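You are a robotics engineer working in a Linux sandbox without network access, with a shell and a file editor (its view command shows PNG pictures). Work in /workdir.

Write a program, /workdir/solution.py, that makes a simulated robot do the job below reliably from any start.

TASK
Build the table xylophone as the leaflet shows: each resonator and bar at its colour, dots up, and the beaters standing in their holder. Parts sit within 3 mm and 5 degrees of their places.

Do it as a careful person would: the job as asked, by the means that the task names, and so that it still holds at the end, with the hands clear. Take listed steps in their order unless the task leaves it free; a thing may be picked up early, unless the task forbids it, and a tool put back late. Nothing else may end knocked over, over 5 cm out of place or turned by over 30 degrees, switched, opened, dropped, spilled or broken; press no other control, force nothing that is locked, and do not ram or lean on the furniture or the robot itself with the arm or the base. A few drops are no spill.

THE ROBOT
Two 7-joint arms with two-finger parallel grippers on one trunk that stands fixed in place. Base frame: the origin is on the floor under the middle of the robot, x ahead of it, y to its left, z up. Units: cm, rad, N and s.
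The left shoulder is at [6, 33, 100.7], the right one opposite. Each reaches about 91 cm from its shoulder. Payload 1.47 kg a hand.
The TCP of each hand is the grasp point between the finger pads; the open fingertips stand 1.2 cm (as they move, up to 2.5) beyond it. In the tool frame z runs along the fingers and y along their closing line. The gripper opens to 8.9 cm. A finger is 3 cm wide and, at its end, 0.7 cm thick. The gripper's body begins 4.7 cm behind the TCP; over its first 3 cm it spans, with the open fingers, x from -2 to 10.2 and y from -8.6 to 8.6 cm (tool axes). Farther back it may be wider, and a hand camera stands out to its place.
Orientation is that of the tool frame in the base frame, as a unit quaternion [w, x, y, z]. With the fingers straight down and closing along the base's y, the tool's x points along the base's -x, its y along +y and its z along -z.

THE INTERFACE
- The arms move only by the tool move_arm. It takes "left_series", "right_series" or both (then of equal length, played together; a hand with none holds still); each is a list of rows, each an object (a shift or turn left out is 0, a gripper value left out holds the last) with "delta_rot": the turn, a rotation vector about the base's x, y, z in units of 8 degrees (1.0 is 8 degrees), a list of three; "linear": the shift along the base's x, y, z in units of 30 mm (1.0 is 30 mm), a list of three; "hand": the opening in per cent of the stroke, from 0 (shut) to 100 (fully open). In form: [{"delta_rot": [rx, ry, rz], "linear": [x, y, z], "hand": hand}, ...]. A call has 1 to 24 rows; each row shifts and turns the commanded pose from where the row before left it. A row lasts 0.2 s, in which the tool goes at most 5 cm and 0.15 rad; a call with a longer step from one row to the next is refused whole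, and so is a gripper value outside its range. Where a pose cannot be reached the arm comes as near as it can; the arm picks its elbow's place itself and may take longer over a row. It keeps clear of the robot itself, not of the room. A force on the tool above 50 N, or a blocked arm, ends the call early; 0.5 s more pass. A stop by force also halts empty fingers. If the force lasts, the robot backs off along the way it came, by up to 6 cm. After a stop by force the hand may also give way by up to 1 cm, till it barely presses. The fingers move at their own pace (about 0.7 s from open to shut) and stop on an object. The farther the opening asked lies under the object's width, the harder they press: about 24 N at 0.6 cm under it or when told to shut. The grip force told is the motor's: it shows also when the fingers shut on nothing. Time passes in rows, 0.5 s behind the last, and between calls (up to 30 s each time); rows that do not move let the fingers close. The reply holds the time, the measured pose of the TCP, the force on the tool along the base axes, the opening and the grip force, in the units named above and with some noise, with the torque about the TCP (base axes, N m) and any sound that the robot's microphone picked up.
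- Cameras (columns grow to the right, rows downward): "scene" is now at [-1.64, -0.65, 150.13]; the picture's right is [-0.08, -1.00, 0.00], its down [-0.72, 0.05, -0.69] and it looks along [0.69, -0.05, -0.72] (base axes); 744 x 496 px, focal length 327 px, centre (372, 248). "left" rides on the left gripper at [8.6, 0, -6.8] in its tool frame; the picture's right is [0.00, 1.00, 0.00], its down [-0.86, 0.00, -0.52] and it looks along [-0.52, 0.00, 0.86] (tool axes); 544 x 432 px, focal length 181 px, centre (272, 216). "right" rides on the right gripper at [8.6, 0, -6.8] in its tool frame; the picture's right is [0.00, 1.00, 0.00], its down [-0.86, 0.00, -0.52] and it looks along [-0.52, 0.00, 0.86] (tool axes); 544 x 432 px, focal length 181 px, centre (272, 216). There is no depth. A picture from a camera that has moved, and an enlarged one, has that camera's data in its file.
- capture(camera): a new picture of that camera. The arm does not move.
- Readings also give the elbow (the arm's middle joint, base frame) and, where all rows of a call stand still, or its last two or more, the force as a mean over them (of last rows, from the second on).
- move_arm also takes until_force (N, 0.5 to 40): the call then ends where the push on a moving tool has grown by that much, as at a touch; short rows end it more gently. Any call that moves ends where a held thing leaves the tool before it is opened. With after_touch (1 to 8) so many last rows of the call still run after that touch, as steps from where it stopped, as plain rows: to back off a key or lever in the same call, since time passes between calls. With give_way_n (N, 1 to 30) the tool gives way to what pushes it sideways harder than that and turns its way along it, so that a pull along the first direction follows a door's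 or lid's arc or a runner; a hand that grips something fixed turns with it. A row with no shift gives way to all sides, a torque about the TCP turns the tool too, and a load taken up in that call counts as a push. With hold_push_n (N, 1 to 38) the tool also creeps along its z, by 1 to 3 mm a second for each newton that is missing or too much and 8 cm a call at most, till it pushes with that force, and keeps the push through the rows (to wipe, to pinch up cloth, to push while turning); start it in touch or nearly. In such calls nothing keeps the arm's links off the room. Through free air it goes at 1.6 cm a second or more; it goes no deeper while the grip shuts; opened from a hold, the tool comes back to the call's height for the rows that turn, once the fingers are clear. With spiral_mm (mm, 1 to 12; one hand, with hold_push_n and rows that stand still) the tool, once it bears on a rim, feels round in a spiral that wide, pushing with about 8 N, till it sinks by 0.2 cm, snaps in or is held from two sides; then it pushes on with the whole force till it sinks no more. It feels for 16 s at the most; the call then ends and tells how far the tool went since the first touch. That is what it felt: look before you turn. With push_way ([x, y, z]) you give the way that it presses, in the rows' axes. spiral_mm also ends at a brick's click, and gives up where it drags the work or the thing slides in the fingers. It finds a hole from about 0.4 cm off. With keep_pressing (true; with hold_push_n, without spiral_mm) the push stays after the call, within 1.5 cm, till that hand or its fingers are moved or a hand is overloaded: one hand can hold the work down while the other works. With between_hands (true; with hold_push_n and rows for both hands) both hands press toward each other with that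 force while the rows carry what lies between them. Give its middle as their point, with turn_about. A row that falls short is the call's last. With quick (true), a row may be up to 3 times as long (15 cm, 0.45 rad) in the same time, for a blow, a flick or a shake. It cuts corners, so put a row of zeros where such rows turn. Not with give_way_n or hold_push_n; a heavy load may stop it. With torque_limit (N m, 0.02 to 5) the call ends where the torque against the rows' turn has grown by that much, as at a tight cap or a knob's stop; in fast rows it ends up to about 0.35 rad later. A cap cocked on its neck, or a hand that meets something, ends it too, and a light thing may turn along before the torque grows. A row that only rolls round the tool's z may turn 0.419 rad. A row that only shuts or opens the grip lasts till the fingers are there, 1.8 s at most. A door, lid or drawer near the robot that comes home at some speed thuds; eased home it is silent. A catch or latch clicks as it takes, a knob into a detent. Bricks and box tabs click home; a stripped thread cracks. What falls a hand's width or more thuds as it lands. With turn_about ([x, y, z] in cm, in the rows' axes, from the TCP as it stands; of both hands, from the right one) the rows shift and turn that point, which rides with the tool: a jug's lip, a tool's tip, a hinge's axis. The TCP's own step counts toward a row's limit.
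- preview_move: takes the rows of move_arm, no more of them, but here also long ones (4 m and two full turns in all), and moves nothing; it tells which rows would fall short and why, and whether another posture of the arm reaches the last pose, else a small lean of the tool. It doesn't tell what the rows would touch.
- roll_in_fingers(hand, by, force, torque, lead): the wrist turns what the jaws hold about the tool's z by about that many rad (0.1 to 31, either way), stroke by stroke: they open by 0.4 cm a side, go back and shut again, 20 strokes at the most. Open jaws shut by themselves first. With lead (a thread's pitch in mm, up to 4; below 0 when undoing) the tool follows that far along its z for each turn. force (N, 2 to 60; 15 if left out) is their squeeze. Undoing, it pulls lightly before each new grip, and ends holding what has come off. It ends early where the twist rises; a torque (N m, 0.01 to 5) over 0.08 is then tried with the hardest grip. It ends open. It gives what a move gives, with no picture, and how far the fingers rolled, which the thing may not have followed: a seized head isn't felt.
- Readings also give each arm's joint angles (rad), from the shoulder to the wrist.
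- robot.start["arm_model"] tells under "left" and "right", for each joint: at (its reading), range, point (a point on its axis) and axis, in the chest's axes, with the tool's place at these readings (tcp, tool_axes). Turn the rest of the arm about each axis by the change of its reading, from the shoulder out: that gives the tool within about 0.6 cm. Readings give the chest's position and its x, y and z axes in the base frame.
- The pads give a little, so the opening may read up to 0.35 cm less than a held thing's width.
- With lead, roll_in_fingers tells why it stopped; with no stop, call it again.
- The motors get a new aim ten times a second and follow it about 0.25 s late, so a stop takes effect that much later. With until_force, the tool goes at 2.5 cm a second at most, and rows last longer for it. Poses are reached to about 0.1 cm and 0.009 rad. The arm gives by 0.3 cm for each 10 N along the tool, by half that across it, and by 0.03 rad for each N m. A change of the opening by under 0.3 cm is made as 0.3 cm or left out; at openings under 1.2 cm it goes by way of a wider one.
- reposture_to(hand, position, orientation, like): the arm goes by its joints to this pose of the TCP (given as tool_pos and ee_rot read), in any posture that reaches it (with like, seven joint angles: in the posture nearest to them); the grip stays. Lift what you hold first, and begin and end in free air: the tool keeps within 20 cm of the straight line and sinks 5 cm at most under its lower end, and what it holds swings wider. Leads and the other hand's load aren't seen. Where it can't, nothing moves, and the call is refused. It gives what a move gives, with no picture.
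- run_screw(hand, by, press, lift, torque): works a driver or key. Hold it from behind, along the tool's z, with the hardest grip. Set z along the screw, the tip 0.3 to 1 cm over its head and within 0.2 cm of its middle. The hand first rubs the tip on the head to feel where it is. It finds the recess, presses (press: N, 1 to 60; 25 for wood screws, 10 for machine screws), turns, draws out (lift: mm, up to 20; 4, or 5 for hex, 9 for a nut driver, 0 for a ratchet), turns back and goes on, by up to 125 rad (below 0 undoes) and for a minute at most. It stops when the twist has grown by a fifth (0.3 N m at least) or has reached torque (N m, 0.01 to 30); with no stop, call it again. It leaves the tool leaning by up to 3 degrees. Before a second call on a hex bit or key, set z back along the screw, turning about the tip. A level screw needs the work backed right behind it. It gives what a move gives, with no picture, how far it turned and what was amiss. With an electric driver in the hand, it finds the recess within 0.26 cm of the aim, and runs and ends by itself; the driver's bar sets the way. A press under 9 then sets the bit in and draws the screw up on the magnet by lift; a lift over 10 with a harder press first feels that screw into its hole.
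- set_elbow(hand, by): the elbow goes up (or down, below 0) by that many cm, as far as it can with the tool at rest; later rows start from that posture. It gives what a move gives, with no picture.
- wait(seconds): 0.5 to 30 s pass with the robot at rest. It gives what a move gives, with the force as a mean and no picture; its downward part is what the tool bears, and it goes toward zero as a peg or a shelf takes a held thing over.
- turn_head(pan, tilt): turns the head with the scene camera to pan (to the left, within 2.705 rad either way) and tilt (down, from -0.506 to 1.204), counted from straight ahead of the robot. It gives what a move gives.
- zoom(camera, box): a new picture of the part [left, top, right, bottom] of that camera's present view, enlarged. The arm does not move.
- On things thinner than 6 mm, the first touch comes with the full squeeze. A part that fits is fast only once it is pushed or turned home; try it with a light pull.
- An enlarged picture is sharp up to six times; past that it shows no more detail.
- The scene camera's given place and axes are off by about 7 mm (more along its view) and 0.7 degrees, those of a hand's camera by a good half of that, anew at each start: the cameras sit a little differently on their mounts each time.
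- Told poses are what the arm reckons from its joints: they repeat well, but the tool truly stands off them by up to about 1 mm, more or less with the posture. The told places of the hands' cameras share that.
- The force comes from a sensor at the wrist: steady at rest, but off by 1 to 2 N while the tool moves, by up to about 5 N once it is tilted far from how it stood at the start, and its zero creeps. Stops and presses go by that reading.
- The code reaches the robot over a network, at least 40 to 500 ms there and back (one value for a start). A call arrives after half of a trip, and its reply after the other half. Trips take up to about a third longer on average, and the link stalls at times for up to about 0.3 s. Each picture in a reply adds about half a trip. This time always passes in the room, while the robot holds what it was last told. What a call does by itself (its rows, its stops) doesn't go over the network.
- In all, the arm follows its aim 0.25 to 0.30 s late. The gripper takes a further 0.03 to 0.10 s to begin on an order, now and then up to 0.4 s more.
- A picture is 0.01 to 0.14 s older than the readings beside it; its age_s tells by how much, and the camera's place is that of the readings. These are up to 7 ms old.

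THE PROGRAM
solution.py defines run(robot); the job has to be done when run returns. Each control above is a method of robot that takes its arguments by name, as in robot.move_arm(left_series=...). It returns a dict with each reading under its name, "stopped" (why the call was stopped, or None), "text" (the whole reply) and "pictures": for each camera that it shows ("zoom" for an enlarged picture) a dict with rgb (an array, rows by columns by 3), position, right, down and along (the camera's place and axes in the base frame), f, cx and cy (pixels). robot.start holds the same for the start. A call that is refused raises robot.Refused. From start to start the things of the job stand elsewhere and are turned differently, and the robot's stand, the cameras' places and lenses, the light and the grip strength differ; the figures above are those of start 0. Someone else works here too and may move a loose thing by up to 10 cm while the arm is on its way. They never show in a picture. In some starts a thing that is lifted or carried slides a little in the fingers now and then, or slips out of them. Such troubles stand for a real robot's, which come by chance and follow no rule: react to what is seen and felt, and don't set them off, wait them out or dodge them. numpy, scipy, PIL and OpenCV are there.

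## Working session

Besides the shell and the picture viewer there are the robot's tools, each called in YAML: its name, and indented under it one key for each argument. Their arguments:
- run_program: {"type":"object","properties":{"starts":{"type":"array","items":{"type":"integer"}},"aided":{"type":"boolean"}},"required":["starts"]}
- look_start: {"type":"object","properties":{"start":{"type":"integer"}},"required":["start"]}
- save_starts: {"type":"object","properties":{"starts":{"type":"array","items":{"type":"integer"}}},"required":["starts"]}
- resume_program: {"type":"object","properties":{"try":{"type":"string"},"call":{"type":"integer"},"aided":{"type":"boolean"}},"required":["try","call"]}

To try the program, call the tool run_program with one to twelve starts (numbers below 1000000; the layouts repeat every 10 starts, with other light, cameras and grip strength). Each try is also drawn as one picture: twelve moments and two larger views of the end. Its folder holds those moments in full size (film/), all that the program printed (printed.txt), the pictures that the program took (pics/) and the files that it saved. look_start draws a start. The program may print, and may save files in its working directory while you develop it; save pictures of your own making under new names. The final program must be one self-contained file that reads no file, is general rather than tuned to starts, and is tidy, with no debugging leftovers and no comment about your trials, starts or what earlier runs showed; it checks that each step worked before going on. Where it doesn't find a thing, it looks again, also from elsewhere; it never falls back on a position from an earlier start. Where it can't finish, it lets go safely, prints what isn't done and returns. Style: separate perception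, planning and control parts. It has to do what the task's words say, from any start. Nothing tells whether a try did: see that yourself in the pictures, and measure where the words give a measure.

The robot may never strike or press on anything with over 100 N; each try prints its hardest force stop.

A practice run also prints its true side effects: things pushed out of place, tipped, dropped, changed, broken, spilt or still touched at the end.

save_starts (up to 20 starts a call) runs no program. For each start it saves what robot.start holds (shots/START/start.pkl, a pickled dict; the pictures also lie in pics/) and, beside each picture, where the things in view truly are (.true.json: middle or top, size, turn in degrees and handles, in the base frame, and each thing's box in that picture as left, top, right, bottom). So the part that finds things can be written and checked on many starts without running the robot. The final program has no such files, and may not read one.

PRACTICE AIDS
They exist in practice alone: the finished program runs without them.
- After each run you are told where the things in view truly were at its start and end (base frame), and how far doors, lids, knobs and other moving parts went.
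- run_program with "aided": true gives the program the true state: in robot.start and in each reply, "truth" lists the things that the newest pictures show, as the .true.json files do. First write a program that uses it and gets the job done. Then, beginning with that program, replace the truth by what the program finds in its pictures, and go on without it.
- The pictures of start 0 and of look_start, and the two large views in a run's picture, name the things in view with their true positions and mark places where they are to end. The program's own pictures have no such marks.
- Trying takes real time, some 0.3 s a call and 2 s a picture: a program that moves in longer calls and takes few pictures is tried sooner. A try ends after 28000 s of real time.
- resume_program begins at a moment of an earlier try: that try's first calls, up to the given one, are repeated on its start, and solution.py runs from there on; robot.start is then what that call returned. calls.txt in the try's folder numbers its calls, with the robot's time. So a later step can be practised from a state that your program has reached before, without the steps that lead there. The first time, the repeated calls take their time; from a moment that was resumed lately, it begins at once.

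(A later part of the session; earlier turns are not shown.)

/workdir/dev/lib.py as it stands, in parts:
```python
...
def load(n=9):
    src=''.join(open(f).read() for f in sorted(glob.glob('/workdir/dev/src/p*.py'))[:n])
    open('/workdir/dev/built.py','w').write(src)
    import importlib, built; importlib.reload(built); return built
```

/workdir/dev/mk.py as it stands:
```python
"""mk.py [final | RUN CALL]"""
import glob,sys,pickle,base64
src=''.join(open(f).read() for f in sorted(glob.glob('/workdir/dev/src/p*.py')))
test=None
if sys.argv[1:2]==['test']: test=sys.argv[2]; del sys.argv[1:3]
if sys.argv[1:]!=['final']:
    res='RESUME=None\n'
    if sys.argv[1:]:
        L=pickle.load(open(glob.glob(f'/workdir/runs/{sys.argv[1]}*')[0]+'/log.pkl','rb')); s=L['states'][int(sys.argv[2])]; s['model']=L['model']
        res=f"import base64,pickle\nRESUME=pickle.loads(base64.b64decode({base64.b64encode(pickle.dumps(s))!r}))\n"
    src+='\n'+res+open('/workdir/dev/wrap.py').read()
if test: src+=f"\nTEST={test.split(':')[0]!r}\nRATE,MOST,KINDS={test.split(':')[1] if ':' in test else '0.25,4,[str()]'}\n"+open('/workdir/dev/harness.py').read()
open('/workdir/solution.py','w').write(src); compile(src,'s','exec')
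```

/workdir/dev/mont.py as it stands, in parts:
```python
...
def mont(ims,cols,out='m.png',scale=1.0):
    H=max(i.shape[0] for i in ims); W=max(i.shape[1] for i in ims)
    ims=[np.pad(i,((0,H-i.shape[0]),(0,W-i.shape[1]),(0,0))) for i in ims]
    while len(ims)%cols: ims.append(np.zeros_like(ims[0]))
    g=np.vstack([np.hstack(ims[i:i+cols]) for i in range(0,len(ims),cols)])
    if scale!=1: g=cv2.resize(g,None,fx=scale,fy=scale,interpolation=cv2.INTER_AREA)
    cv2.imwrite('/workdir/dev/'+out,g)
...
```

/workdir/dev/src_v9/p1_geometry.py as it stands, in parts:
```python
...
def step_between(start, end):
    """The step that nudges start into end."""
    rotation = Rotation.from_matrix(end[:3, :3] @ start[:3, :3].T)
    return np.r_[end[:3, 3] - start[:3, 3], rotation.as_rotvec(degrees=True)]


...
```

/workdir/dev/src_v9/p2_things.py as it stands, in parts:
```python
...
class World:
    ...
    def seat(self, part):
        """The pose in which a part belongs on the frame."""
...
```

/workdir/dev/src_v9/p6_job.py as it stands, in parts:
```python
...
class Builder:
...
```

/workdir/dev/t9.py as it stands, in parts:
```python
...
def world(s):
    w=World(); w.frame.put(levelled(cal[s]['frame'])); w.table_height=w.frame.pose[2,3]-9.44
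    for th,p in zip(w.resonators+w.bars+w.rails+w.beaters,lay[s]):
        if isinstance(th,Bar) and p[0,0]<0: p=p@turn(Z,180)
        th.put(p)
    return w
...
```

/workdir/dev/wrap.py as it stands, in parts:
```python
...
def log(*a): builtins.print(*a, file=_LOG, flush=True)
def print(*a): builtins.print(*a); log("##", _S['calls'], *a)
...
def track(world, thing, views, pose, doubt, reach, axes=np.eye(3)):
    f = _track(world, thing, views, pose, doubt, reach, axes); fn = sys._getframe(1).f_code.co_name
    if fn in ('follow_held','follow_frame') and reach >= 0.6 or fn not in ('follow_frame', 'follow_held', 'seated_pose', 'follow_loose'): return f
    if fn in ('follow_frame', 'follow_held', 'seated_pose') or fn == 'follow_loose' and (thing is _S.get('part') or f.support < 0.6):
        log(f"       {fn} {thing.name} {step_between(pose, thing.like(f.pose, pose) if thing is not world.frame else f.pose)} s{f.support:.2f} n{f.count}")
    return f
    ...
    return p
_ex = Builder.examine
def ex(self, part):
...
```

run_program:
  starts: [80,81,82,83,84,85,86,87,88,89]

```text
start 80: the program ran to its end; ended at 1196 s after 689 calls; force stops 0; side effects: none; picture: runs/031_start80/film.png
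truly, at the start (base frame, cm): xylophone frame middle [81.9, 0.4, 79.4], turned -91.0 degrees; pin rail middle [53.0, -5.2, 76.0], turned -92.0 degrees; pin rail middle [60.4, 3.5, 76.0], turned -87.0 degrees; red resonator middle [58.8, -32.7, 78.1], turned 87.0 degrees; red dot bar middle [77.4, 26.3, 74.7], turned -92.0 degrees; orange resonator middle [55.8, 32.3, 77.6], turned 85.0 degrees; orange dot bar middle [73.3, -38.4, 74.7], turned -93.0 degrees; yellow resonator middle [56.7, -43.7, 77.2], turned 75.0 degrees; yellow dot bar middle [73.2, 39.3, 74.7], turned -90.0 degrees; green resonator middle [69.9, 52.3, 77.1], turned 105.0 degrees; green dot bar middle [73.6, -25.8, 74.7], turned -95.0 degrees; teal resonator middle [60.0, -24.1, 76.7], turned 120.0 degrees; teal dot bar middle [76.2, -46.1, 74.7], turned -104.0 degrees; blue resonator middle [60.6, 40.2, 76.4], turned 91.0 degrees; blue dot bar middle [72.4, 34.0, 74.7], turned -94.0 degrees; purple resonator middle [53.6, -32.7, 76.2], turned 93.0 degrees
truly, at the end (base frame, cm): xylophone frame middle [81.9, 0.4, 79.4], turned -91.0 degrees; pin rail middle [86.7, 2.1, 85.4], turned -94.0 degrees; pin rail middle [77.2, 2.3, 85.4], turned -88.0 degrees; red resonator middle [82.3, 16.8, 80.7], turned 116.0 degrees; red dot bar middle [82.2, 17.1, 86.2], turned -91.0 degrees; orange resonator middle [82.1, 12.7, 81.2], turned 108.0 degrees; orange dot bar middle [82.2, 12.7, 86.2], turned -91.0 degrees; yellow dot bar middle [82.0, 8.4, 86.2], turned -91.0 degrees; green resonator middle [82.0, 4.4, 81.7], turned 80.0 degrees; green dot bar middle [82.0, 4.4, 86.2], turned -91.0 degrees; teal resonator middle [81.9, 0.2, 82.1], turned 141.0 degrees; teal dot bar middle [81.8, 0.3, 86.2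], turned -91.0 degrees; blue resonator middle [81.8, -4.0, 82.4], turned 58.0 degrees; blue dot bar middle [81.8, -3.9, 86.2], turned -91.0 degrees; purple dot bar middle [81.6, -8.1, 86.2], turned -91.0 degrees; pink resonator middle [81.6, -12.5, 82.8], turned 91.0 degrees
Trying again: the left arm didn't get through: stopped in row 5 (left hand): the held thing left the tool; the commanded pose is now the measured one.
Trying again: the right arm didn't get through: stopped in row 5 (right hand): the held thing left the tool; the commanded pose is now the measured one.
Trying again: the right arm didn't get through: stopped in row 8 (right hand): the held thing left the tool; the commanded pose is now the measured one.
Trying again: things aren't where they were.
Trying again: the right arm didn't get through: stopped in row 9 (right hand): the held thing left the tool; the commanded pose is now the measured one.
The xylophone is built.

start 81: the program ran to its end; ended at 1052 s after 514 calls; force stops 0; side effects: none; picture: runs/031_start81/film.png
truly, at the start (base frame, cm): xylophone frame middle [82.3, 0.8, 79.4], turned -92.0 degrees; pin rail middle [54.9, 1.2, 76.0], turned -88.0 degrees; pin rail middle [59.8, -0.3, 76.0], turned -93.0 degrees; red resonator middle [59.1, -32.1, 78.1], turned 69.0 degrees; red dot bar middle [74.0, 26.7, 74.7], turned -91.0 degrees; orange resonator middle [55.2, 31.7, 77.6], turned 94.0 degrees; orange dot bar middle [74.2, -38.2, 74.7], turned -98.0 degrees; yellow resonator middle [53.8, -44.4, 77.2], turned 98.0 degrees; yellow dot bar middle [75.9, 38.4, 74.7], turned -96.0 degrees; green resonator middle [58.2, 46.2, 77.1], turned 126.0 degrees; green dot bar middle [79.3, -25.8, 74.7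], turned -94.0 degrees; teal resonator middle [65.1, -26.8, 76.7], turned 73.0 degrees; teal dot bar middle [76.4, -49.0, 74.7], turned -63.0 degrees; blue resonator middle [62.1, 33.8, 76.4], turned 55.0 degrees; blue dot bar middle [76.1, 32.0, 74.7], turned -90.0 degrees; purple resonator middle [57.0, -38.5, 76.2], turned 109.0 degrees
truly, at the end (base frame, cm): xylophone frame middle [82.3, 0.9, 79.4], turned -92.0 degrees; pin rail middle [87.1, 2.5, 85.4], turned -95.0 degrees; pin rail middle [77.6, 2.9, 85.4], turned -90.0 degrees; red resonator middle [83.0, 17.3, 80.7], turned 86.0 degrees; red dot bar middle [82.9, 17.5, 86.2], turned -93.0 degrees; orange resonator middle [82.8, 13.1, 81.2], turned 98.0 degrees; orange dot bar middle [82.8, 13.2, 86.2], turned -93.0 degrees; yellow resonator middle [82.6, 9.0, 81.6], turned 145.0 degrees; yellow dot bar middle [82.6, 9.1, 86.2], turned -92.0 degrees; green resonator middle [82.4, 4.8, 81.7], turned 99.0 degrees; green dot bar middle [82.4, 4.9, 86.2], turned -92.0 degrees; teal resonator middle [82.3, 0.6, 82.1], turned 93.0 degrees; teal dot bar middle [82.3, 0.7, 86.2], turned -92.0 degrees; blue resonator middle [82.0, -3.6, 82.4], turned 33.0 degrees; blue dot bar middle [82.0, -3.5, 86.2], turned -92.0 degrees; purple dot bar middle [81.9, -7.7, 86.2], turned -92.0 degrees
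The xylophone is built.

start 82: the program ran to its end; ended at 953 s after 531 calls; force stops 0; side effects: none; picture: runs/031_start82/film.png
truly, at the start (base frame, cm): xylophone frame middle [77.9, 1.2, 79.4], turned -93.0 degrees; pin rail middle [51.8, -0.8, 76.0], turned -90.0 degrees; pin rail middle [60.6, 1.9, 76.0], turned -92.0 degrees; red resonator middle [57.0, -31.4, 78.1], turned 95.0 degrees; red dot bar middle [73.2, 27.0, 74.7], turned -91.0 degrees; orange resonator middle [54.1, 32.4, 77.6], turned 88.0 degrees; orange dot bar middle [74.2, -39.1, 74.7], turned -92.0 degrees; yellow resonator middle [55.2, -46.1, 77.2], turned 82.0 degrees; yellow dot bar middle [76.0, 38.5, 74.7], turned -86.0 degrees; green resonator middle [54.3, 46.0, 77.1], turned 54.0 degrees; green dot bar middle [75.8, -26.2, 74.7], turned -89.0 degrees; teal resonator middle [57.4, -19.9, 76.7], turned 94.0 degrees; teal dot bar middle [78.0, -49.0, 74.7], turned -121.0 degrees; blue resonator middle [60.9, 37.5, 76.4], turned 93.0 degrees; blue dot bar middle [76.7, 32.6, 74.7], turned -87.0 degrees; purple resonator middle [59.0, -38.6, 76.2], turned 76.0 degrees
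truly, at the end (base frame, cm): xylophone frame middle [77.9, 1.2, 79.4], turned -93.0 degrees; pin rail middle [73.3, 3.3, 85.4], turned -90.0 degrees; pin rail middle [82.8, 2.7, 85.4], turned -96.0 degrees; red resonator middle [78.8, 17.6, 80.7], turned 120.0 degrees; red dot bar middle [79.0, 17.8, 86.2], turned -93.0 degrees; orange resonator middle [78.6, 13.5, 81.2], turned 88.0 degrees; orange dot bar middle [78.7, 13.5, 86.2], turned -93.0 degrees; yellow resonator middle [78.4, 9.3, 81.6], turned 120.0 degrees; yellow dot bar middle [78.5, 9.4, 86.2], turned -93.0 degrees; green resonator middle [78.1, 5.1, 81.7], turned 25.0 degrees; green dot bar middle [78.2, 5.2, 86.2], turned -93.0 degrees; teal resonator middle [77.9, 0.9, 82.1], turned 97.0 degrees; teal dot bar middle [77.9, 1.0, 86.2], turned -93.0 degrees; blue resonator middle [77.8, -3.4, 82.4], turned 53.0 degrees; blue dot bar middle [77.7, -3.2, 86.2], turned -93.0 degrees; purple dot bar middle [77.3, -7.3, 86.2], turned -93.0 degrees
The xylophone is built.

start 83: the program ran to its end; ended at 1117 s after 586 calls; force stops 0; side effects: none; picture: runs/031_start83/film.png
truly, at the start (base frame, cm): xylophone frame middle [78.9, -0.8, 79.4], turned -85.0 degrees; pin rail middle [56.2, 0.0, 76.0], turned -89.0 degrees; pin rail middle [60.4, 0.0, 76.0], turned -88.0 degrees; red resonator middle [57.8, -32.7, 78.1], turned 76.0 degrees; red dot bar middle [73.1, 26.6, 74.7], turned -94.0 degrees; orange resonator middle [67.0, 33.4, 77.6], turned 94.0 degrees; orange dot bar middle [77.6, -38.9, 74.7], turned -91.0 degrees; yellow resonator middle [60.1, -48.2, 77.2], turned 114.0 degrees; yellow dot bar middle [72.7, 38.3, 74.7], turned -90.0 degrees; green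 resonator middle [53.2, 36.8, 77.1], turned 102.0 degrees; green dot bar middle [75.0, -26.4, 74.7], turned -86.0 degrees; teal resonator middle [61.3, -26.3, 76.7], turned 101.0 degrees; teal dot bar middle [75.9, -45.0, 74.7], turned -96.0 degrees; blue resonator middle [57.7, 42.7, 76.4], turned 73.0 degrees; blue dot bar middle [83.5, 33.0, 74.7], turned -89.0 degrees; purple resonator middle [61.8, -39.7, 76.2], turned 61.0 degrees
truly, at the end (base frame, cm): xylophone frame middle [78.9, -0.8, 79.4], turned -85.0 degrees; pin rail middle [74.0, 0.6, 85.4], turned -82.0 degrees; pin rail middle [83.4, 1.5, 85.4], turned -88.0 degrees; red resonator middle [77.6, 15.7, 80.7], turned 94.0 degrees; red dot bar middle [77.4, 15.8, 86.2], turned -85.0 degrees; orange resonator middle [77.8, 11.5, 81.2], turned 72.0 degrees; orange dot bar middle [77.8, 11.6, 86.2], turned -85.0 degrees; yellow dot bar middle [78.1, 7.4, 86.2], turned -85.0 degrees; green resonator middle [78.6, 3.1, 81.7], turned 62.0 degrees; green dot bar middle [78.4, 3.2, 86.2], turned -85.0 degrees; teal resonator middle [79.1, -1.0, 82.1], turned 132.0 degrees; teal dot bar middle [79.0, -0.9, 86.2], turned -85.0 degrees; blue resonator middle [79.4, -5.2, 82.4], turned 37.0 degrees; blue dot bar middle [79.2, -5.1, 86.2], turned -85.0 degrees; purple resonator middle [79.7, -9.4, 82.6], turned 97.0 degrees; purple dot bar middle [79.5, -9.3, 86.2], turned -85.0 degrees
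The xylophone is built.

start 84: the program ran to its end; ended at 1018 s after 525 calls; force stops 0; side effects: none; picture: runs/031_start84/film.png
truly, at the start (base frame, cm): xylophone frame middle [83.5, 0.2, 79.4], turned -91.0 degrees; pin rail middle [54.2, -10.5, 76.0], turned -89.0 degrees; pin rail middle [60.0, 0.9, 76.0], turned -86.0 degrees; red resonator middle [57.8, -32.8, 78.1], turned 89.0 degrees; red dot bar middle [75.0, 25.9, 74.7], turned -92.0 degrees; orange resonator middle [52.7, 26.6, 77.6], turned 96.0 degrees; orange dot bar middle [73.2, -39.0, 74.7], turned -87.0 degrees; yellow resonator middle [53.4, -45.1, 77.2], turned 85.0 degrees; yellow dot bar middle [79.2, 39.1, 74.7], turned -90.0 degrees; green resonator middle [53.0, 41.0, 77.1], turned 95.0 degrees; green dot bar middle [73.2, -26.5, 74.7], turned -93.0 degrees; teal resonator middle [59.6, -22.0, 76.7], turned 102.0 degrees; teal dot bar middle [70.7, -47.4, 74.7], turned -75.0 degrees; blue resonator middle [60.4, 33.9, 76.4], turned 74.0 degrees; blue dot bar middle [73.1, 31.4, 74.7], turned -92.0 degrees; purple resonator middle [58.7, -42.3, 76.2], turned 83.0 degrees
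truly, at the end (base frame, cm): xylophone frame middle [83.5, 0.2, 79.4], turned -91.0 degrees; pin rail middle [88.2, 1.8, 85.4], turned -94.0 degrees; pin rail middle [78.8, 2.1, 85.4], turned -88.0 degrees; red resonator middle [83.9, 16.7, 80.7], turned 112.0 degrees; red dot bar middle [83.8, 16.8, 86.2], turned -91.0 degrees; orange resonator middle [83.8, 12.5, 81.2], turned 85.0 degrees; orange dot bar middle [83.7, 12.4, 86.2], turned -92.0 degrees; yellow dot bar middle [83.6, 8.1, 86.2], turned -91.0 degrees; green resonator middle [83.6, 4.2, 81.7], turned 73.0 degrees; green dot bar middle [83.5, 4.2, 86.2], turned -91.0 degrees; teal resonator middle [83.4, -0.1, 82.1], turned 103.0 degrees; teal dot bar middle [83.5, -0.1, 86.2], turned -92.0 degrees; blue resonator middle [83.4, -4.2, 82.4], turned 50.0 degrees; blue dot bar middle [83.4, -4.3, 86.2], turned -92.0 degrees; purple dot bar middle [83.2, -8.4, 86.2], turned -92.0 degrees; pink resonator middle [83.2, -12.7, 82.8], turned 84.0 degrees
The xylophone is built.

start 85: the program ran to its end; ended at 982 s after 580 calls; force stops 0; side effects: none; picture: runs/031_start85/film.png
truly, at the start (base frame, cm): xylophone frame middle [77.4, -0.8, 79.4], turned -90.0 degrees; pin rail middle [55.1, -0.6, 76.0], turned -87.0 degrees; pin rail middle [61.6, 0.5, 76.0], turned -90.0 degrees; red resonator middle [53.3, -28.4, 78.1], turned 100.0 degrees; red dot bar middle [78.0, 26.3, 74.7], turned -94.0 degrees; orange resonator middle [62.2, 31.6, 77.6], turned 84.0 degrees; orange dot bar middle [77.4, -37.1, 74.7], turned -91.0 degrees; yellow resonator middle [58.5, -48.9, 77.2], turned 89.0 degrees; yellow dot bar middle [82.0, 38.3, 74.7], turned -97.0 degrees;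 green resonator middle [57.0, 49.1, 77.1], turned 63.0 degrees; green dot bar middle [74.4, -25.9, 74.7], turned -88.0 degrees; teal resonator middle [63.0, -32.6, 76.7], turned 114.0 degrees; teal dot bar middle [73.4, -47.0, 74.7], turned -102.0 degrees; blue resonator middle [53.0, 29.6, 76.4], turned 85.0 degrees; blue dot bar middle [77.4, 32.0, 74.7], turned -90.0 degrees; purple resonator middle [56.0, -38.2, 76.2], turned 90.0 degrees
truly, at the end (base frame, cm): xylophone frame middle [77.4, -0.8, 79.4], turned -90.0 degrees; pin rail middle [82.1, 1.1, 85.4], turned -93.0 degrees; pin rail middle [72.6, 1.1, 85.4], turned -87.0 degrees; red resonator middle [77.2, 15.8, 80.7], turned 123.0 degrees; red dot bar middle [77.3, 15.7, 86.2], turned -90.0 degrees; orange resonator middle [77.2, 11.6, 81.2], turned 76.0 degrees; orange dot bar middle [77.3, 11.7, 86.2], turned -90.0 degrees; yellow resonator middle [77.3, 7.5, 81.6], turned 150.0 degrees; yellow dot bar middle [77.3, 7.5, 86.2], turned -90.0 degrees; green resonator middle [77.3, 3.2, 81.7], turned 32.0 degrees; green dot bar middle [77.2, 3.3, 86.2], turned -89.0 degrees; teal resonator middle [77.3, -1.1, 82.1], turned 148.0 degrees; teal dot bar middle [77.2, -0.9, 86.2], turned -90.0 degrees; blue resonator middle [77.3, -5.3, 82.4], turned 78.0 degrees; blue dot bar middle [77.2, -5.1, 86.2], turned -90.0 degrees; purple resonator middle [77.4, -9.4, 82.6], turned 121.0 degrees
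Trying again: the right arm didn't get through: stopped in row 1 (right hand): the held thing left the tool; the commanded pose is now the measured one.
Trying again: the left arm didn't get through: stopped in row 5 (left hand): the held thing left the tool; the commanded pose is now the measured one.
The xylophone is built.

start 86: the program ran to its end; ended at 817 s after 490 calls; force stops 0; side effects: none; picture: runs/031_start86/film.png
truly, at the start (base frame, cm): xylophone frame middle [78.8, -0.6, 79.4], turned -88.0 degrees; pin rail middle [56.4, 2.7, 76.0], turned -89.0 degrees; pin rail middle [61.3, -0.1, 76.0], turned -91.0 degrees; red resonator middle [56.9, -31.1, 78.1], turned 91.0 degrees; red dot bar middle [75.8, 27.1, 74.7], turned -88.0 degrees; orange resonator middle [60.2, 31.4, 77.6], turned 93.0 degrees; orange dot bar middle [76.6, -38.6, 74.7], turned -90.0 degrees; yellow resonator middle [71.1, -53.0, 77.2], turned 75.0 degrees; yellow dot bar middle [75.8, 38.1, 74.7], turned -82.0 degrees; green resonator middle [58.8, 44.5, 77.1], turned 100.0 degrees; green dot bar middle [78.0, -26.4, 74.7], turned -93.0 degrees; teal resonator middle [56.2, -20.4, 76.7], turned 108.0 degrees; teal dot bar middle [77.8, -44.7, 74.7], turned -84.0 degrees; blue resonator middle [61.3, 39.1, 76.4], turned 85.0 degrees; blue dot bar middle [75.0, 32.1, 74.7], turned -90.0 degrees; purple resonator middle [65.1, -45.1, 76.2], turned 78.0 degrees
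truly, at the end (base frame, cm): xylophone frame middle [78.8, -0.6, 79.4], turned -88.0 degrees; pin rail middle [74.0, 1.2, 85.4], turned -85.0 degrees; pin rail middle [83.4, 1.4, 85.4], turned -91.0 degrees; red dot bar middle [78.3, 16.0, 86.2], turned -89.0 degrees; orange dot bar middle [78.4, 11.9, 86.2], turned -89.0 degrees; yellow dot bar middle [78.5, 7.7, 86.2], turned -88.0 degrees; green resonator middle [78.7, 3.4, 81.7], turned 60.0 degrees; green dot bar middle [78.6, 3.5, 86.2], turned -88.0 degrees; teal resonator middle [78.7, -0.8, 82.1], turned 126.0 degrees; teal dot bar middle [78.7, -0.7, 86.2], turned -88.0 degrees; blue resonator middle [78.9, -5.0, 82.4], turned 63.0 degrees; blue dot bar middle [78.9, -4.9, 86.2], turned -88.0 degrees; purple resonator middle [79.0, -9.3, 82.6], turned 112.0 degrees; purple dot bar middle [78.9, -9.1, 86.2], turned -88.0 degrees; pink resonator middle [79.1, -13.5, 82.8], turned 75.0 degrees; pink dot bar middle [79.2, -13.2, 87.4], turned -89.0 degrees
Trying again: the pink bar isn't in its seat.
Stopped: no way was found for the pink bar.
Not in place: pink bar, beater 1, beater 2

start 87: the program ran to its end; ended at 1041 s after 516 calls; force stops 0; side effects: none; picture: runs/031_start87/film.png
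truly, at the start (base frame, cm): xylophone frame middle [78.7, 1.0, 79.4], turned -90.0 degrees; pin rail middle [52.2, -3.0, 76.0], turned -89.0 degrees; pin rail middle [58.3, -0.3, 76.0], turned -94.0 degrees; red resonator middle [58.2, -32.8, 78.1], turned 84.0 degrees; red dot bar middle [74.6, 26.3, 74.7], turned -92.0 degrees; orange resonator middle [55.6, 33.0, 77.6], turned 81.0 degrees; orange dot bar middle [77.3, -38.5, 74.7], turned -96.0 degrees; yellow resonator middle [54.7, -44.7, 77.2], turned 96.0 degrees; yellow dot bar middle [71.6, 38.4, 74.7], turned -99.0 degrees; green resonator middle [57.0, 45.4, 77.1], turned 65.0 degrees; green dot bar middle [73.2, -25.8, 74.7], turned -87.0 degrees; teal resonator middle [60.6, -25.0, 76.7], turned 83.0 degrees; teal dot bar middle [74.3, -49.0, 74.7], turned -82.0 degrees; blue resonator middle [58.1, 39.0, 76.4], turned 115.0 degrees; blue dot bar middle [75.0, 32.1, 74.7], turned -90.0 degrees; purple resonator middle [64.1, -39.4, 76.2], turned 87.0 degrees
truly, at the end (base frame, cm): xylophone frame middle [78.7, 1.0, 79.4], turned -90.0 degrees; pin rail middle [83.4, 2.8, 85.4], turned -93.0 degrees; pin rail middle [74.0, 2.8, 85.4], turned -87.0 degrees; red resonator middle [78.8, 17.4, 80.7], turned 114.0 degrees; red dot bar middle [78.8, 17.6, 86.2], turned -91.0 degrees; orange resonator middle [78.8, 13.3, 81.2], turned 71.0 degrees; orange dot bar middle [78.7, 13.4, 86.2], turned -90.0 degrees; yellow resonator middle [78.8, 9.2, 81.6], turned 146.0 degrees; yellow dot bar middle [78.7, 9.2, 86.2], turned -90.0 degrees; green resonator middle [78.7, 4.9, 81.7], turned 37.0 degrees; green dot bar middle [78.6, 5.0, 86.2], turned -90.0 degrees; teal resonator middle [78.7, 0.8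, 82.1], turned 107.0 degrees; teal dot bar middle [78.7, 0.8, 86.2], turned -90.0 degrees; blue resonator middle [78.7, -3.5, 82.4], turned 69.0 degrees; blue dot bar middle [78.6, -3.4, 86.2], turned -90.0 degrees; purple dot bar middle [78.6, -7.6, 86.2], turned -90.0 degrees
The xylophone is built.

start 88: the program ran to its end; ended at 1156 s after 636 calls; force stops 0; side effects: none; picture: runs/031_start88/film.png
truly, at the start (base frame, cm): xylophone frame middle [78.0, -1.1, 79.4], turned -89.0 degrees; pin rail middle [54.9, 1.4, 76.0], turned -92.0 degrees; pin rail middle [60.0, -0.5, 76.0], turned -91.0 degrees; red resonator middle [56.2, -31.4, 78.1], turned 79.0 degrees; red dot bar middle [73.1, 27.0, 74.7], turned -92.0 degrees; orange resonator middle [61.4, 33.0, 77.6], turned 81.0 degrees; orange dot bar middle [72.9, -37.9, 74.7], turned -96.0 degrees; yellow resonator middle [66.5, -44.3, 77.2], turned 70.0 degrees; yellow dot bar middle [75.1, 38.3, 74.7], turned -89.0 degrees; green resonator middle [55.0, 45.6, 77.1], turned 92.0 degrees; green dot bar middle [70.7, -26.6, 74.7], turned -88.0 degrees; teal resonator middle [53.4, -23.9, 76.7], turned 82.0 degrees; teal dot bar middle [82.1, -48.4, 74.7], turned -92.0 degrees; blue resonator middle [53.4, 34.7, 76.4], turned 102.0 degrees; blue dot bar middle [75.0, 32.1, 74.7], turned -90.0 degrees; purple resonator middle [57.5, -43.2, 76.2], turned 113.0 degrees
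truly, at the end (base frame, cm): xylophone frame middle [78.0, -1.1, 79.4], turned -89.0 degrees; pin rail middle [82.7, 0.8, 85.4], turned -92.0 degrees; pin rail middle [73.2, 0.7, 85.4], turned -86.0 degrees; red resonator middle [77.6, 15.4, 80.7], turned 102.0 degrees; red dot bar middle [77.7, 15.5, 86.2], turned -89.0 degrees; orange resonator middle [77.7, 11.2, 81.2], turned 55.0 degrees; orange dot bar middle [77.7, 11.4, 86.2], turned -89.0 degrees; yellow resonator middle [77.7, 7.1, 81.6], turned 112.0 degrees; yellow dot bar middle [77.8, 7.2, 86.2], turned -89.0 degrees; green resonator middle [77.8, 2.8, 81.7], turned 53.0 degrees; green dot bar middle [77.9, 3.0, 86.2], turned -89.0 degrees; teal resonator middle [78.0, -1.3, 82.1], turned 89.0 degrees; teal dot bar middle [78.0, -1.2, 86.2], turned -89.0 degrees; blue resonator middle [78.1, -5.6, 82.4], turned 71.0 degrees; blue dot bar middle [78.1, -5.4, 86.2], turned -89.0 degrees; purple resonator middle [78.2, -9.7, 82.6], turned 150.0 degrees
The xylophone is built.

start 89: the program ran to its end; ended at 1085 s after 521 calls; force stops 0; side effects: none; picture: runs/031_start89/film.png
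truly, at the start (base frame, cm): xylophone frame middle [82.7, 0.5, 79.4], turned -80.0 degrees; pin rail middle [53.9, 0.5, 76.0], turned -83.0 degrees; pin rail middle [60.4, -3.9, 76.0], turned -91.0 degrees; red resonator middle [56.9, -31.4, 78.1], turned 105.0 degrees; red dot bar middle [75.0, 25.9, 74.7], turned -90.0 degrees; orange resonator middle [56.5, 33.0, 77.6], turned 82.0 degrees; orange dot bar middle [74.2, -38.6, 74.7], turned -85.0 degrees; yellow resonator middle [54.2, -44.8, 77.2], turned 79.0 degrees; yellow dot bar middle [76.0, 38.2, 74.7], turned -93.0 degrees; green resonator middle [63.0, 31.0, 77.1], turned 91.0 degrees; green dot bar middle [73.7, -26.1, 74.7], turned -84.0 degrees; teal resonator middle [54.5, -22.7, 76.7], turned 70.0 degrees; teal dot bar middle [73.6, -48.2, 74.7], turned -82.0 degrees; blue resonator middle [53.3, 39.3, 76.4], turned 93.0 degrees; blue dot bar middle [75.9, 32.0, 74.7], turned -86.0 degrees; purple resonator middle [53.5, -37.8, 76.2], turned 115.0 degrees
truly, at the end (base frame, cm): xylophone frame middle [82.7, 0.5, 79.4], turned -80.0 degrees; pin rail middle [87.1, 3.1, 85.4], turned -83.0 degrees; pin rail middle [77.7, 1.5, 85.4], turned -77.0 degrees; red resonator middle [79.9, 16.7, 80.7], turned 123.0 degrees; red dot bar middle [79.9, 16.9, 86.2], turned -80.0 degrees; orange dot bar middle [80.6, 12.7, 86.2], turned -80.0 degrees; yellow dot bar middle [81.3, 8.6, 86.2], turned -80.0 degrees; green resonator middle [82.1, 4.3, 81.7], turned 66.0 degrees; green dot bar middle [82.0, 4.5, 86.2], turned -80.0 degrees; teal resonator middle [82.8, 0.2, 82.1], turned 76.0 degrees; teal dot bar middle [82.7, 0.3, 86.2], turned -80.0 degrees; blue resonator middle [83.5, -3.9, 82.4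], turned 56.0 degrees; blue dot bar middle [83.3, -3.8, 86.2], turned -80.0 degrees; purple resonator middle [84.2, -8.0, 82.6], turned 149.0 degrees; purple dot bar middle [84.0, -7.9, 86.2], turned -80.0 degrees; pink resonator middle [84.8, -12.2, 82.8], turned 68.0 degrees
The xylophone is built.
```

```bash
cd /workdir/runs/031_start86; ls; wc -l calls.txt; sed -n 425,490p calls.txt | cut -c1-220; ls pics | tail -90 | grep png | tr '\n' ' '
```

```text
calls.txt
film
film.png
pics
printed.txt
solution.py
489 calls.txt
425 719.9 s move_arm
426 720.1 s capture
427 721.5 s move_arm
428 725.0 s move_arm
429 725.1 s capture
430 726.2 s move_arm
431 727.9 s move_arm
432 728.0 s capture
433 731.6 s move_arm
434 735.1 s reposture_to
435 737.7 s move_arm
436 737.9 s capture
437 739.9 s move_arm
438 740.0 s capture
439 741.2 s move_arm
440 743.4 s move_arm
441 744.7 s move_arm
442 745.9 s move_arm
443 751.4 s move_arm
444 752.3 s move_arm
445 752.5 s capture
446 753.8 s move_arm
447 754.9 s move_arm
448 756.0 s move_arm
449 758.5 s move_arm
450 758.6 s capture
451 759.8 s move_arm
452 759.9 s capture
453 761.5 s move_arm
454 765.9 s move_arm
455 766.0 s capture
456 768.0 s move_arm
457 769.7 s move_arm
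458 769.8 s capture
459 773.4 s move_arm
460 777.0 s reposture_to
461 781.0 s reposture_to
462 783.9 s move_arm
463 784.0 s capture
464 786.0 s move_arm
465 786.1 s capture
466 787.3 s move_arm
467 789.6 s move_arm
468 790.6 s move_arm
469 792.0 s move_arm
470 795.5 s move_arm
471 795.7 s capture
472 797.1 s move_arm
473 798.2 s move_arm
474 799.3 s move_arm
475 800.3 s move_arm
476 803.0 s move_arm
477 803.2 s capture
478 804.7 s move_arm
479 806.6 s move_arm
480 806.7 s capture
481 808.3 s move_arm
482 808.4 s capture
483 811.6 s move_arm
484 815.0 s reposture_to
485 816.3 s turn_head
486 816.6 s capture
487 816.8 s zoom
488 817.0 s zoom
489 817.2 s zoom
378_right.png 384_right.png 387_right.png 392_left.png 394_left.png 401_left.png 403_left.png 406_left.png 409_left.png 414_right.png 416_right.png 423_right.png 428_right.png 431_right.png 435_right.png 437_right.png 444_right.png 446_right.png 449_right.png 451_right.png 456_right.png 459_right.png 464_left.png 466_left.png 473_left.png 475_left.png 478_left.png 481_left.png 485_left.png 487_left.png 495_left.png 500_left.png 502_left.png 505_left.png 508_left.png 513_right.png 515_right.png 522_right.png 528_right.png 531_right.png 533_right.png 537_scene.png 538_zoom.png 539_zoom.png 540_zoom.png 
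```

```bash
cd /workdir/dev; cat mont.py; python3 - <<'E'
import cv2,json
from mont import mont
d='/workdir/runs/031_start86/pics/'
ims=[]
for n in ['522_right','528_right','531_right','533_right','538_zoom']:
    im=cv2.imread(d+n+'.png'); j=json.load(open(d+n+'.json')); print(n,j['position'],j['along'])
    if 'zoom' in n: im=im[60:492,100:644]
    ims.append(cv2.resize(im[60:400,70:474],None,fx=1.5,fy=1.5,interpolation=cv2.INTER_CUBIC))
mont(ims,2)
E
```

```text
import sys,cv2,numpy as np,glob,os
def mont(ims,cols,out='m.png',scale=1.0):
    H=max(i.shape[0] for i in ims); W=max(i.shape[1] for i in ims)
    ims=[np.pad(i,((0,H-i.shape[0]),(0,W-i.shape[1]),(0,0))) for i in ims]
    while len(ims)%cols: ims.append(np.zeros_like(ims[0]))
    g=np.vstack([np.hstack(ims[i:i+cols]) for i in range(0,len(ims),cols)])
    if scale!=1: g=cv2.resize(g,None,fx=scale,fy=scale,interpolation=cv2.INTER_AREA)
    cv2.imwrite('/workdir/dev/'+out,g)
if __name__=='__main__':
    run=glob.glob(f'/workdir/runs/{int(sys.argv[1]):03d}_*')[0]; cols=int(sys.argv[2]); sc=float(sys.argv[3])
    ims=[]
    for a in sys.argv[4:]:
        f=sorted(glob.glob(f'{run}/pics/{int(a):03d}_*.png'))[0]; im=cv2.imread(f)
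        cv2.putText(im,os.path.basename(f)[:-4],(3,14),0,0.5,(0,255,255),1); ims.append(im)
    mont(ims,cols,scale=sc)
522_right [77.18, -13.08, 103.16] [0.4226, 0.0044, -0.9063]
528_right [76.99, -13.06, 101.36] [0.4439, 0.0026, -0.8961]
531_right [76.87, -13.0, 106.39] [0.4441, 0.0027, -0.896]
533_right [76.89, -12.97, 109.45] [0.4442, 0.0031, -0.8959]
538_zoom [-1.57, 0.01, 150.19] [0.6961, 0.0012, -0.718]
```

View /workdir/dev/m.png

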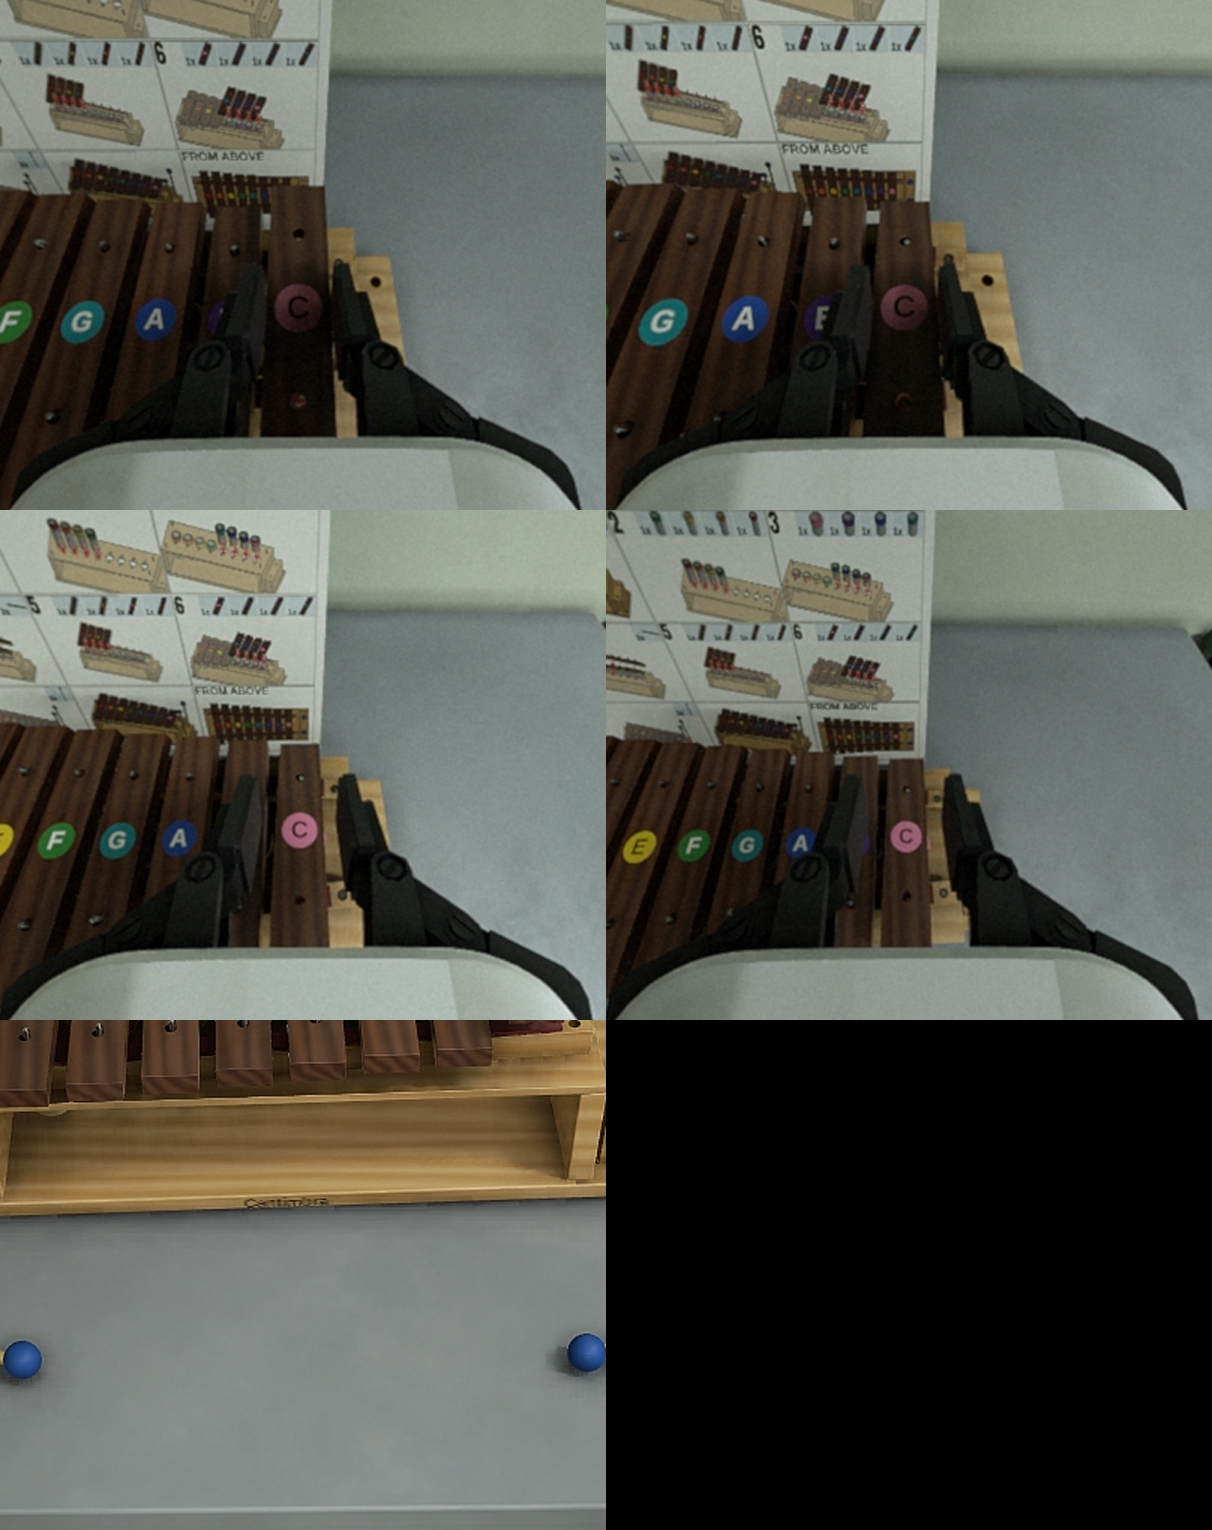

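```bash
cd /workdir/dev; python3 - <<'E'
s=open('wrap.py').read()
s=s.replace("""    if fn in ('follow_held','follow_frame') and reach >= 0.6""","""    if fn == 'seated_pose' and isinstance(thing, Beater): return f
    if fn in ('follow_held','follow_frame') and reach >= 0.6""")
s=s.replace("""_ex = Builder.examine""","""_sp = seated_pose
def seated_pose(world, part, view):
    p = _sp(world, part, view)
    if isinstance(part, Beater): log("       seated_pose", part.name, None if p is None else step_between(world.seat(part), p))
    return p
_ex = Builder.examine""")
open('wrap.py','w').write(s)
E
python3 mk.py
```

```text
(no output)
```

run_program:
  starts: [86]

```text
start 86: the program ran to its end; ended at 902 s after 532 calls; force stops 0; side effects: none; picture: runs/032_start86/film.png
truly, at the start (base frame, cm): xylophone frame middle [78.8, -0.6, 79.4], turned -88.0 degrees; pin rail middle [56.4, 2.7, 76.0], turned -89.0 degrees; pin rail middle [61.3, -0.1, 76.0], turned -91.0 degrees; red resonator middle [56.9, -31.1, 78.1], turned 91.0 degrees; red dot bar middle [75.8, 27.1, 74.7], turned -88.0 degrees; orange resonator middle [60.2, 31.4, 77.6], turned 93.0 degrees; orange dot bar middle [76.6, -38.6, 74.7], turned -90.0 degrees; yellow resonator middle [71.1, -53.0, 77.2], turned 75.0 degrees; yellow dot bar middle [75.8, 38.1, 74.7], turned -82.0 degrees; green resonator middle [58.8, 44.5, 77.1], turned 100.0 degrees; green dot bar middle [78.0, -26.4, 74.7], turned -93.0 degrees; teal resonator middle [56.2, -20.4, 76.7], turned 108.0 degrees; teal dot bar middle [77.8, -44.7, 74.7], turned -84.0 degrees; blue resonator middle [61.3, 39.1, 76.4], turned 85.0 degrees; blue dot bar middle [75.0, 32.1, 74.7], turned -90.0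 degrees; purple resonator middle [65.1, -45.1, 76.2], turned 78.0 degrees
truly, at the end (base frame, cm): xylophone frame middle [78.8, -0.6, 79.4], turned -88.0 degrees; pin rail middle [83.5, 1.4, 85.4], turned -91.0 degrees; pin rail middle [74.0, 1.2, 85.4], turned -85.0 degrees; red resonator middle [78.3, 16.0, 80.7], turned 114.0 degrees; red dot bar middle [78.3, 16.1, 86.2], turned -88.0 degrees; orange resonator middle [78.4, 11.7, 81.2], turned 68.0 degrees; orange dot bar middle [78.4, 11.9, 86.2], turned -88.0 degrees; yellow resonator middle [78.4, 7.5, 81.6], turned 118.0 degrees; yellow dot bar middle [78.6, 7.7, 86.2], turned -88.0 degrees; green resonator middle [78.7, 3.4, 81.7], turned 57.0 degrees; green dot bar middle [78.7, 3.5, 86.2], turned -88.0 degrees; teal resonator middle [78.9, -0.8, 82.1], turned 121.0 degrees; teal dot bar middle [78.8, -0.7, 86.2], turned -88.0 degrees; blue resonator middle [79.0, -5.0, 82.4], turned 49.0 degrees; blue dot bar middle [78.8, -4.9, 86.2], turned -88.0 degrees; purple dot bar middle [78.9, -9.1, 86.2], turned -88.0 degrees
The xylophone is built.
```

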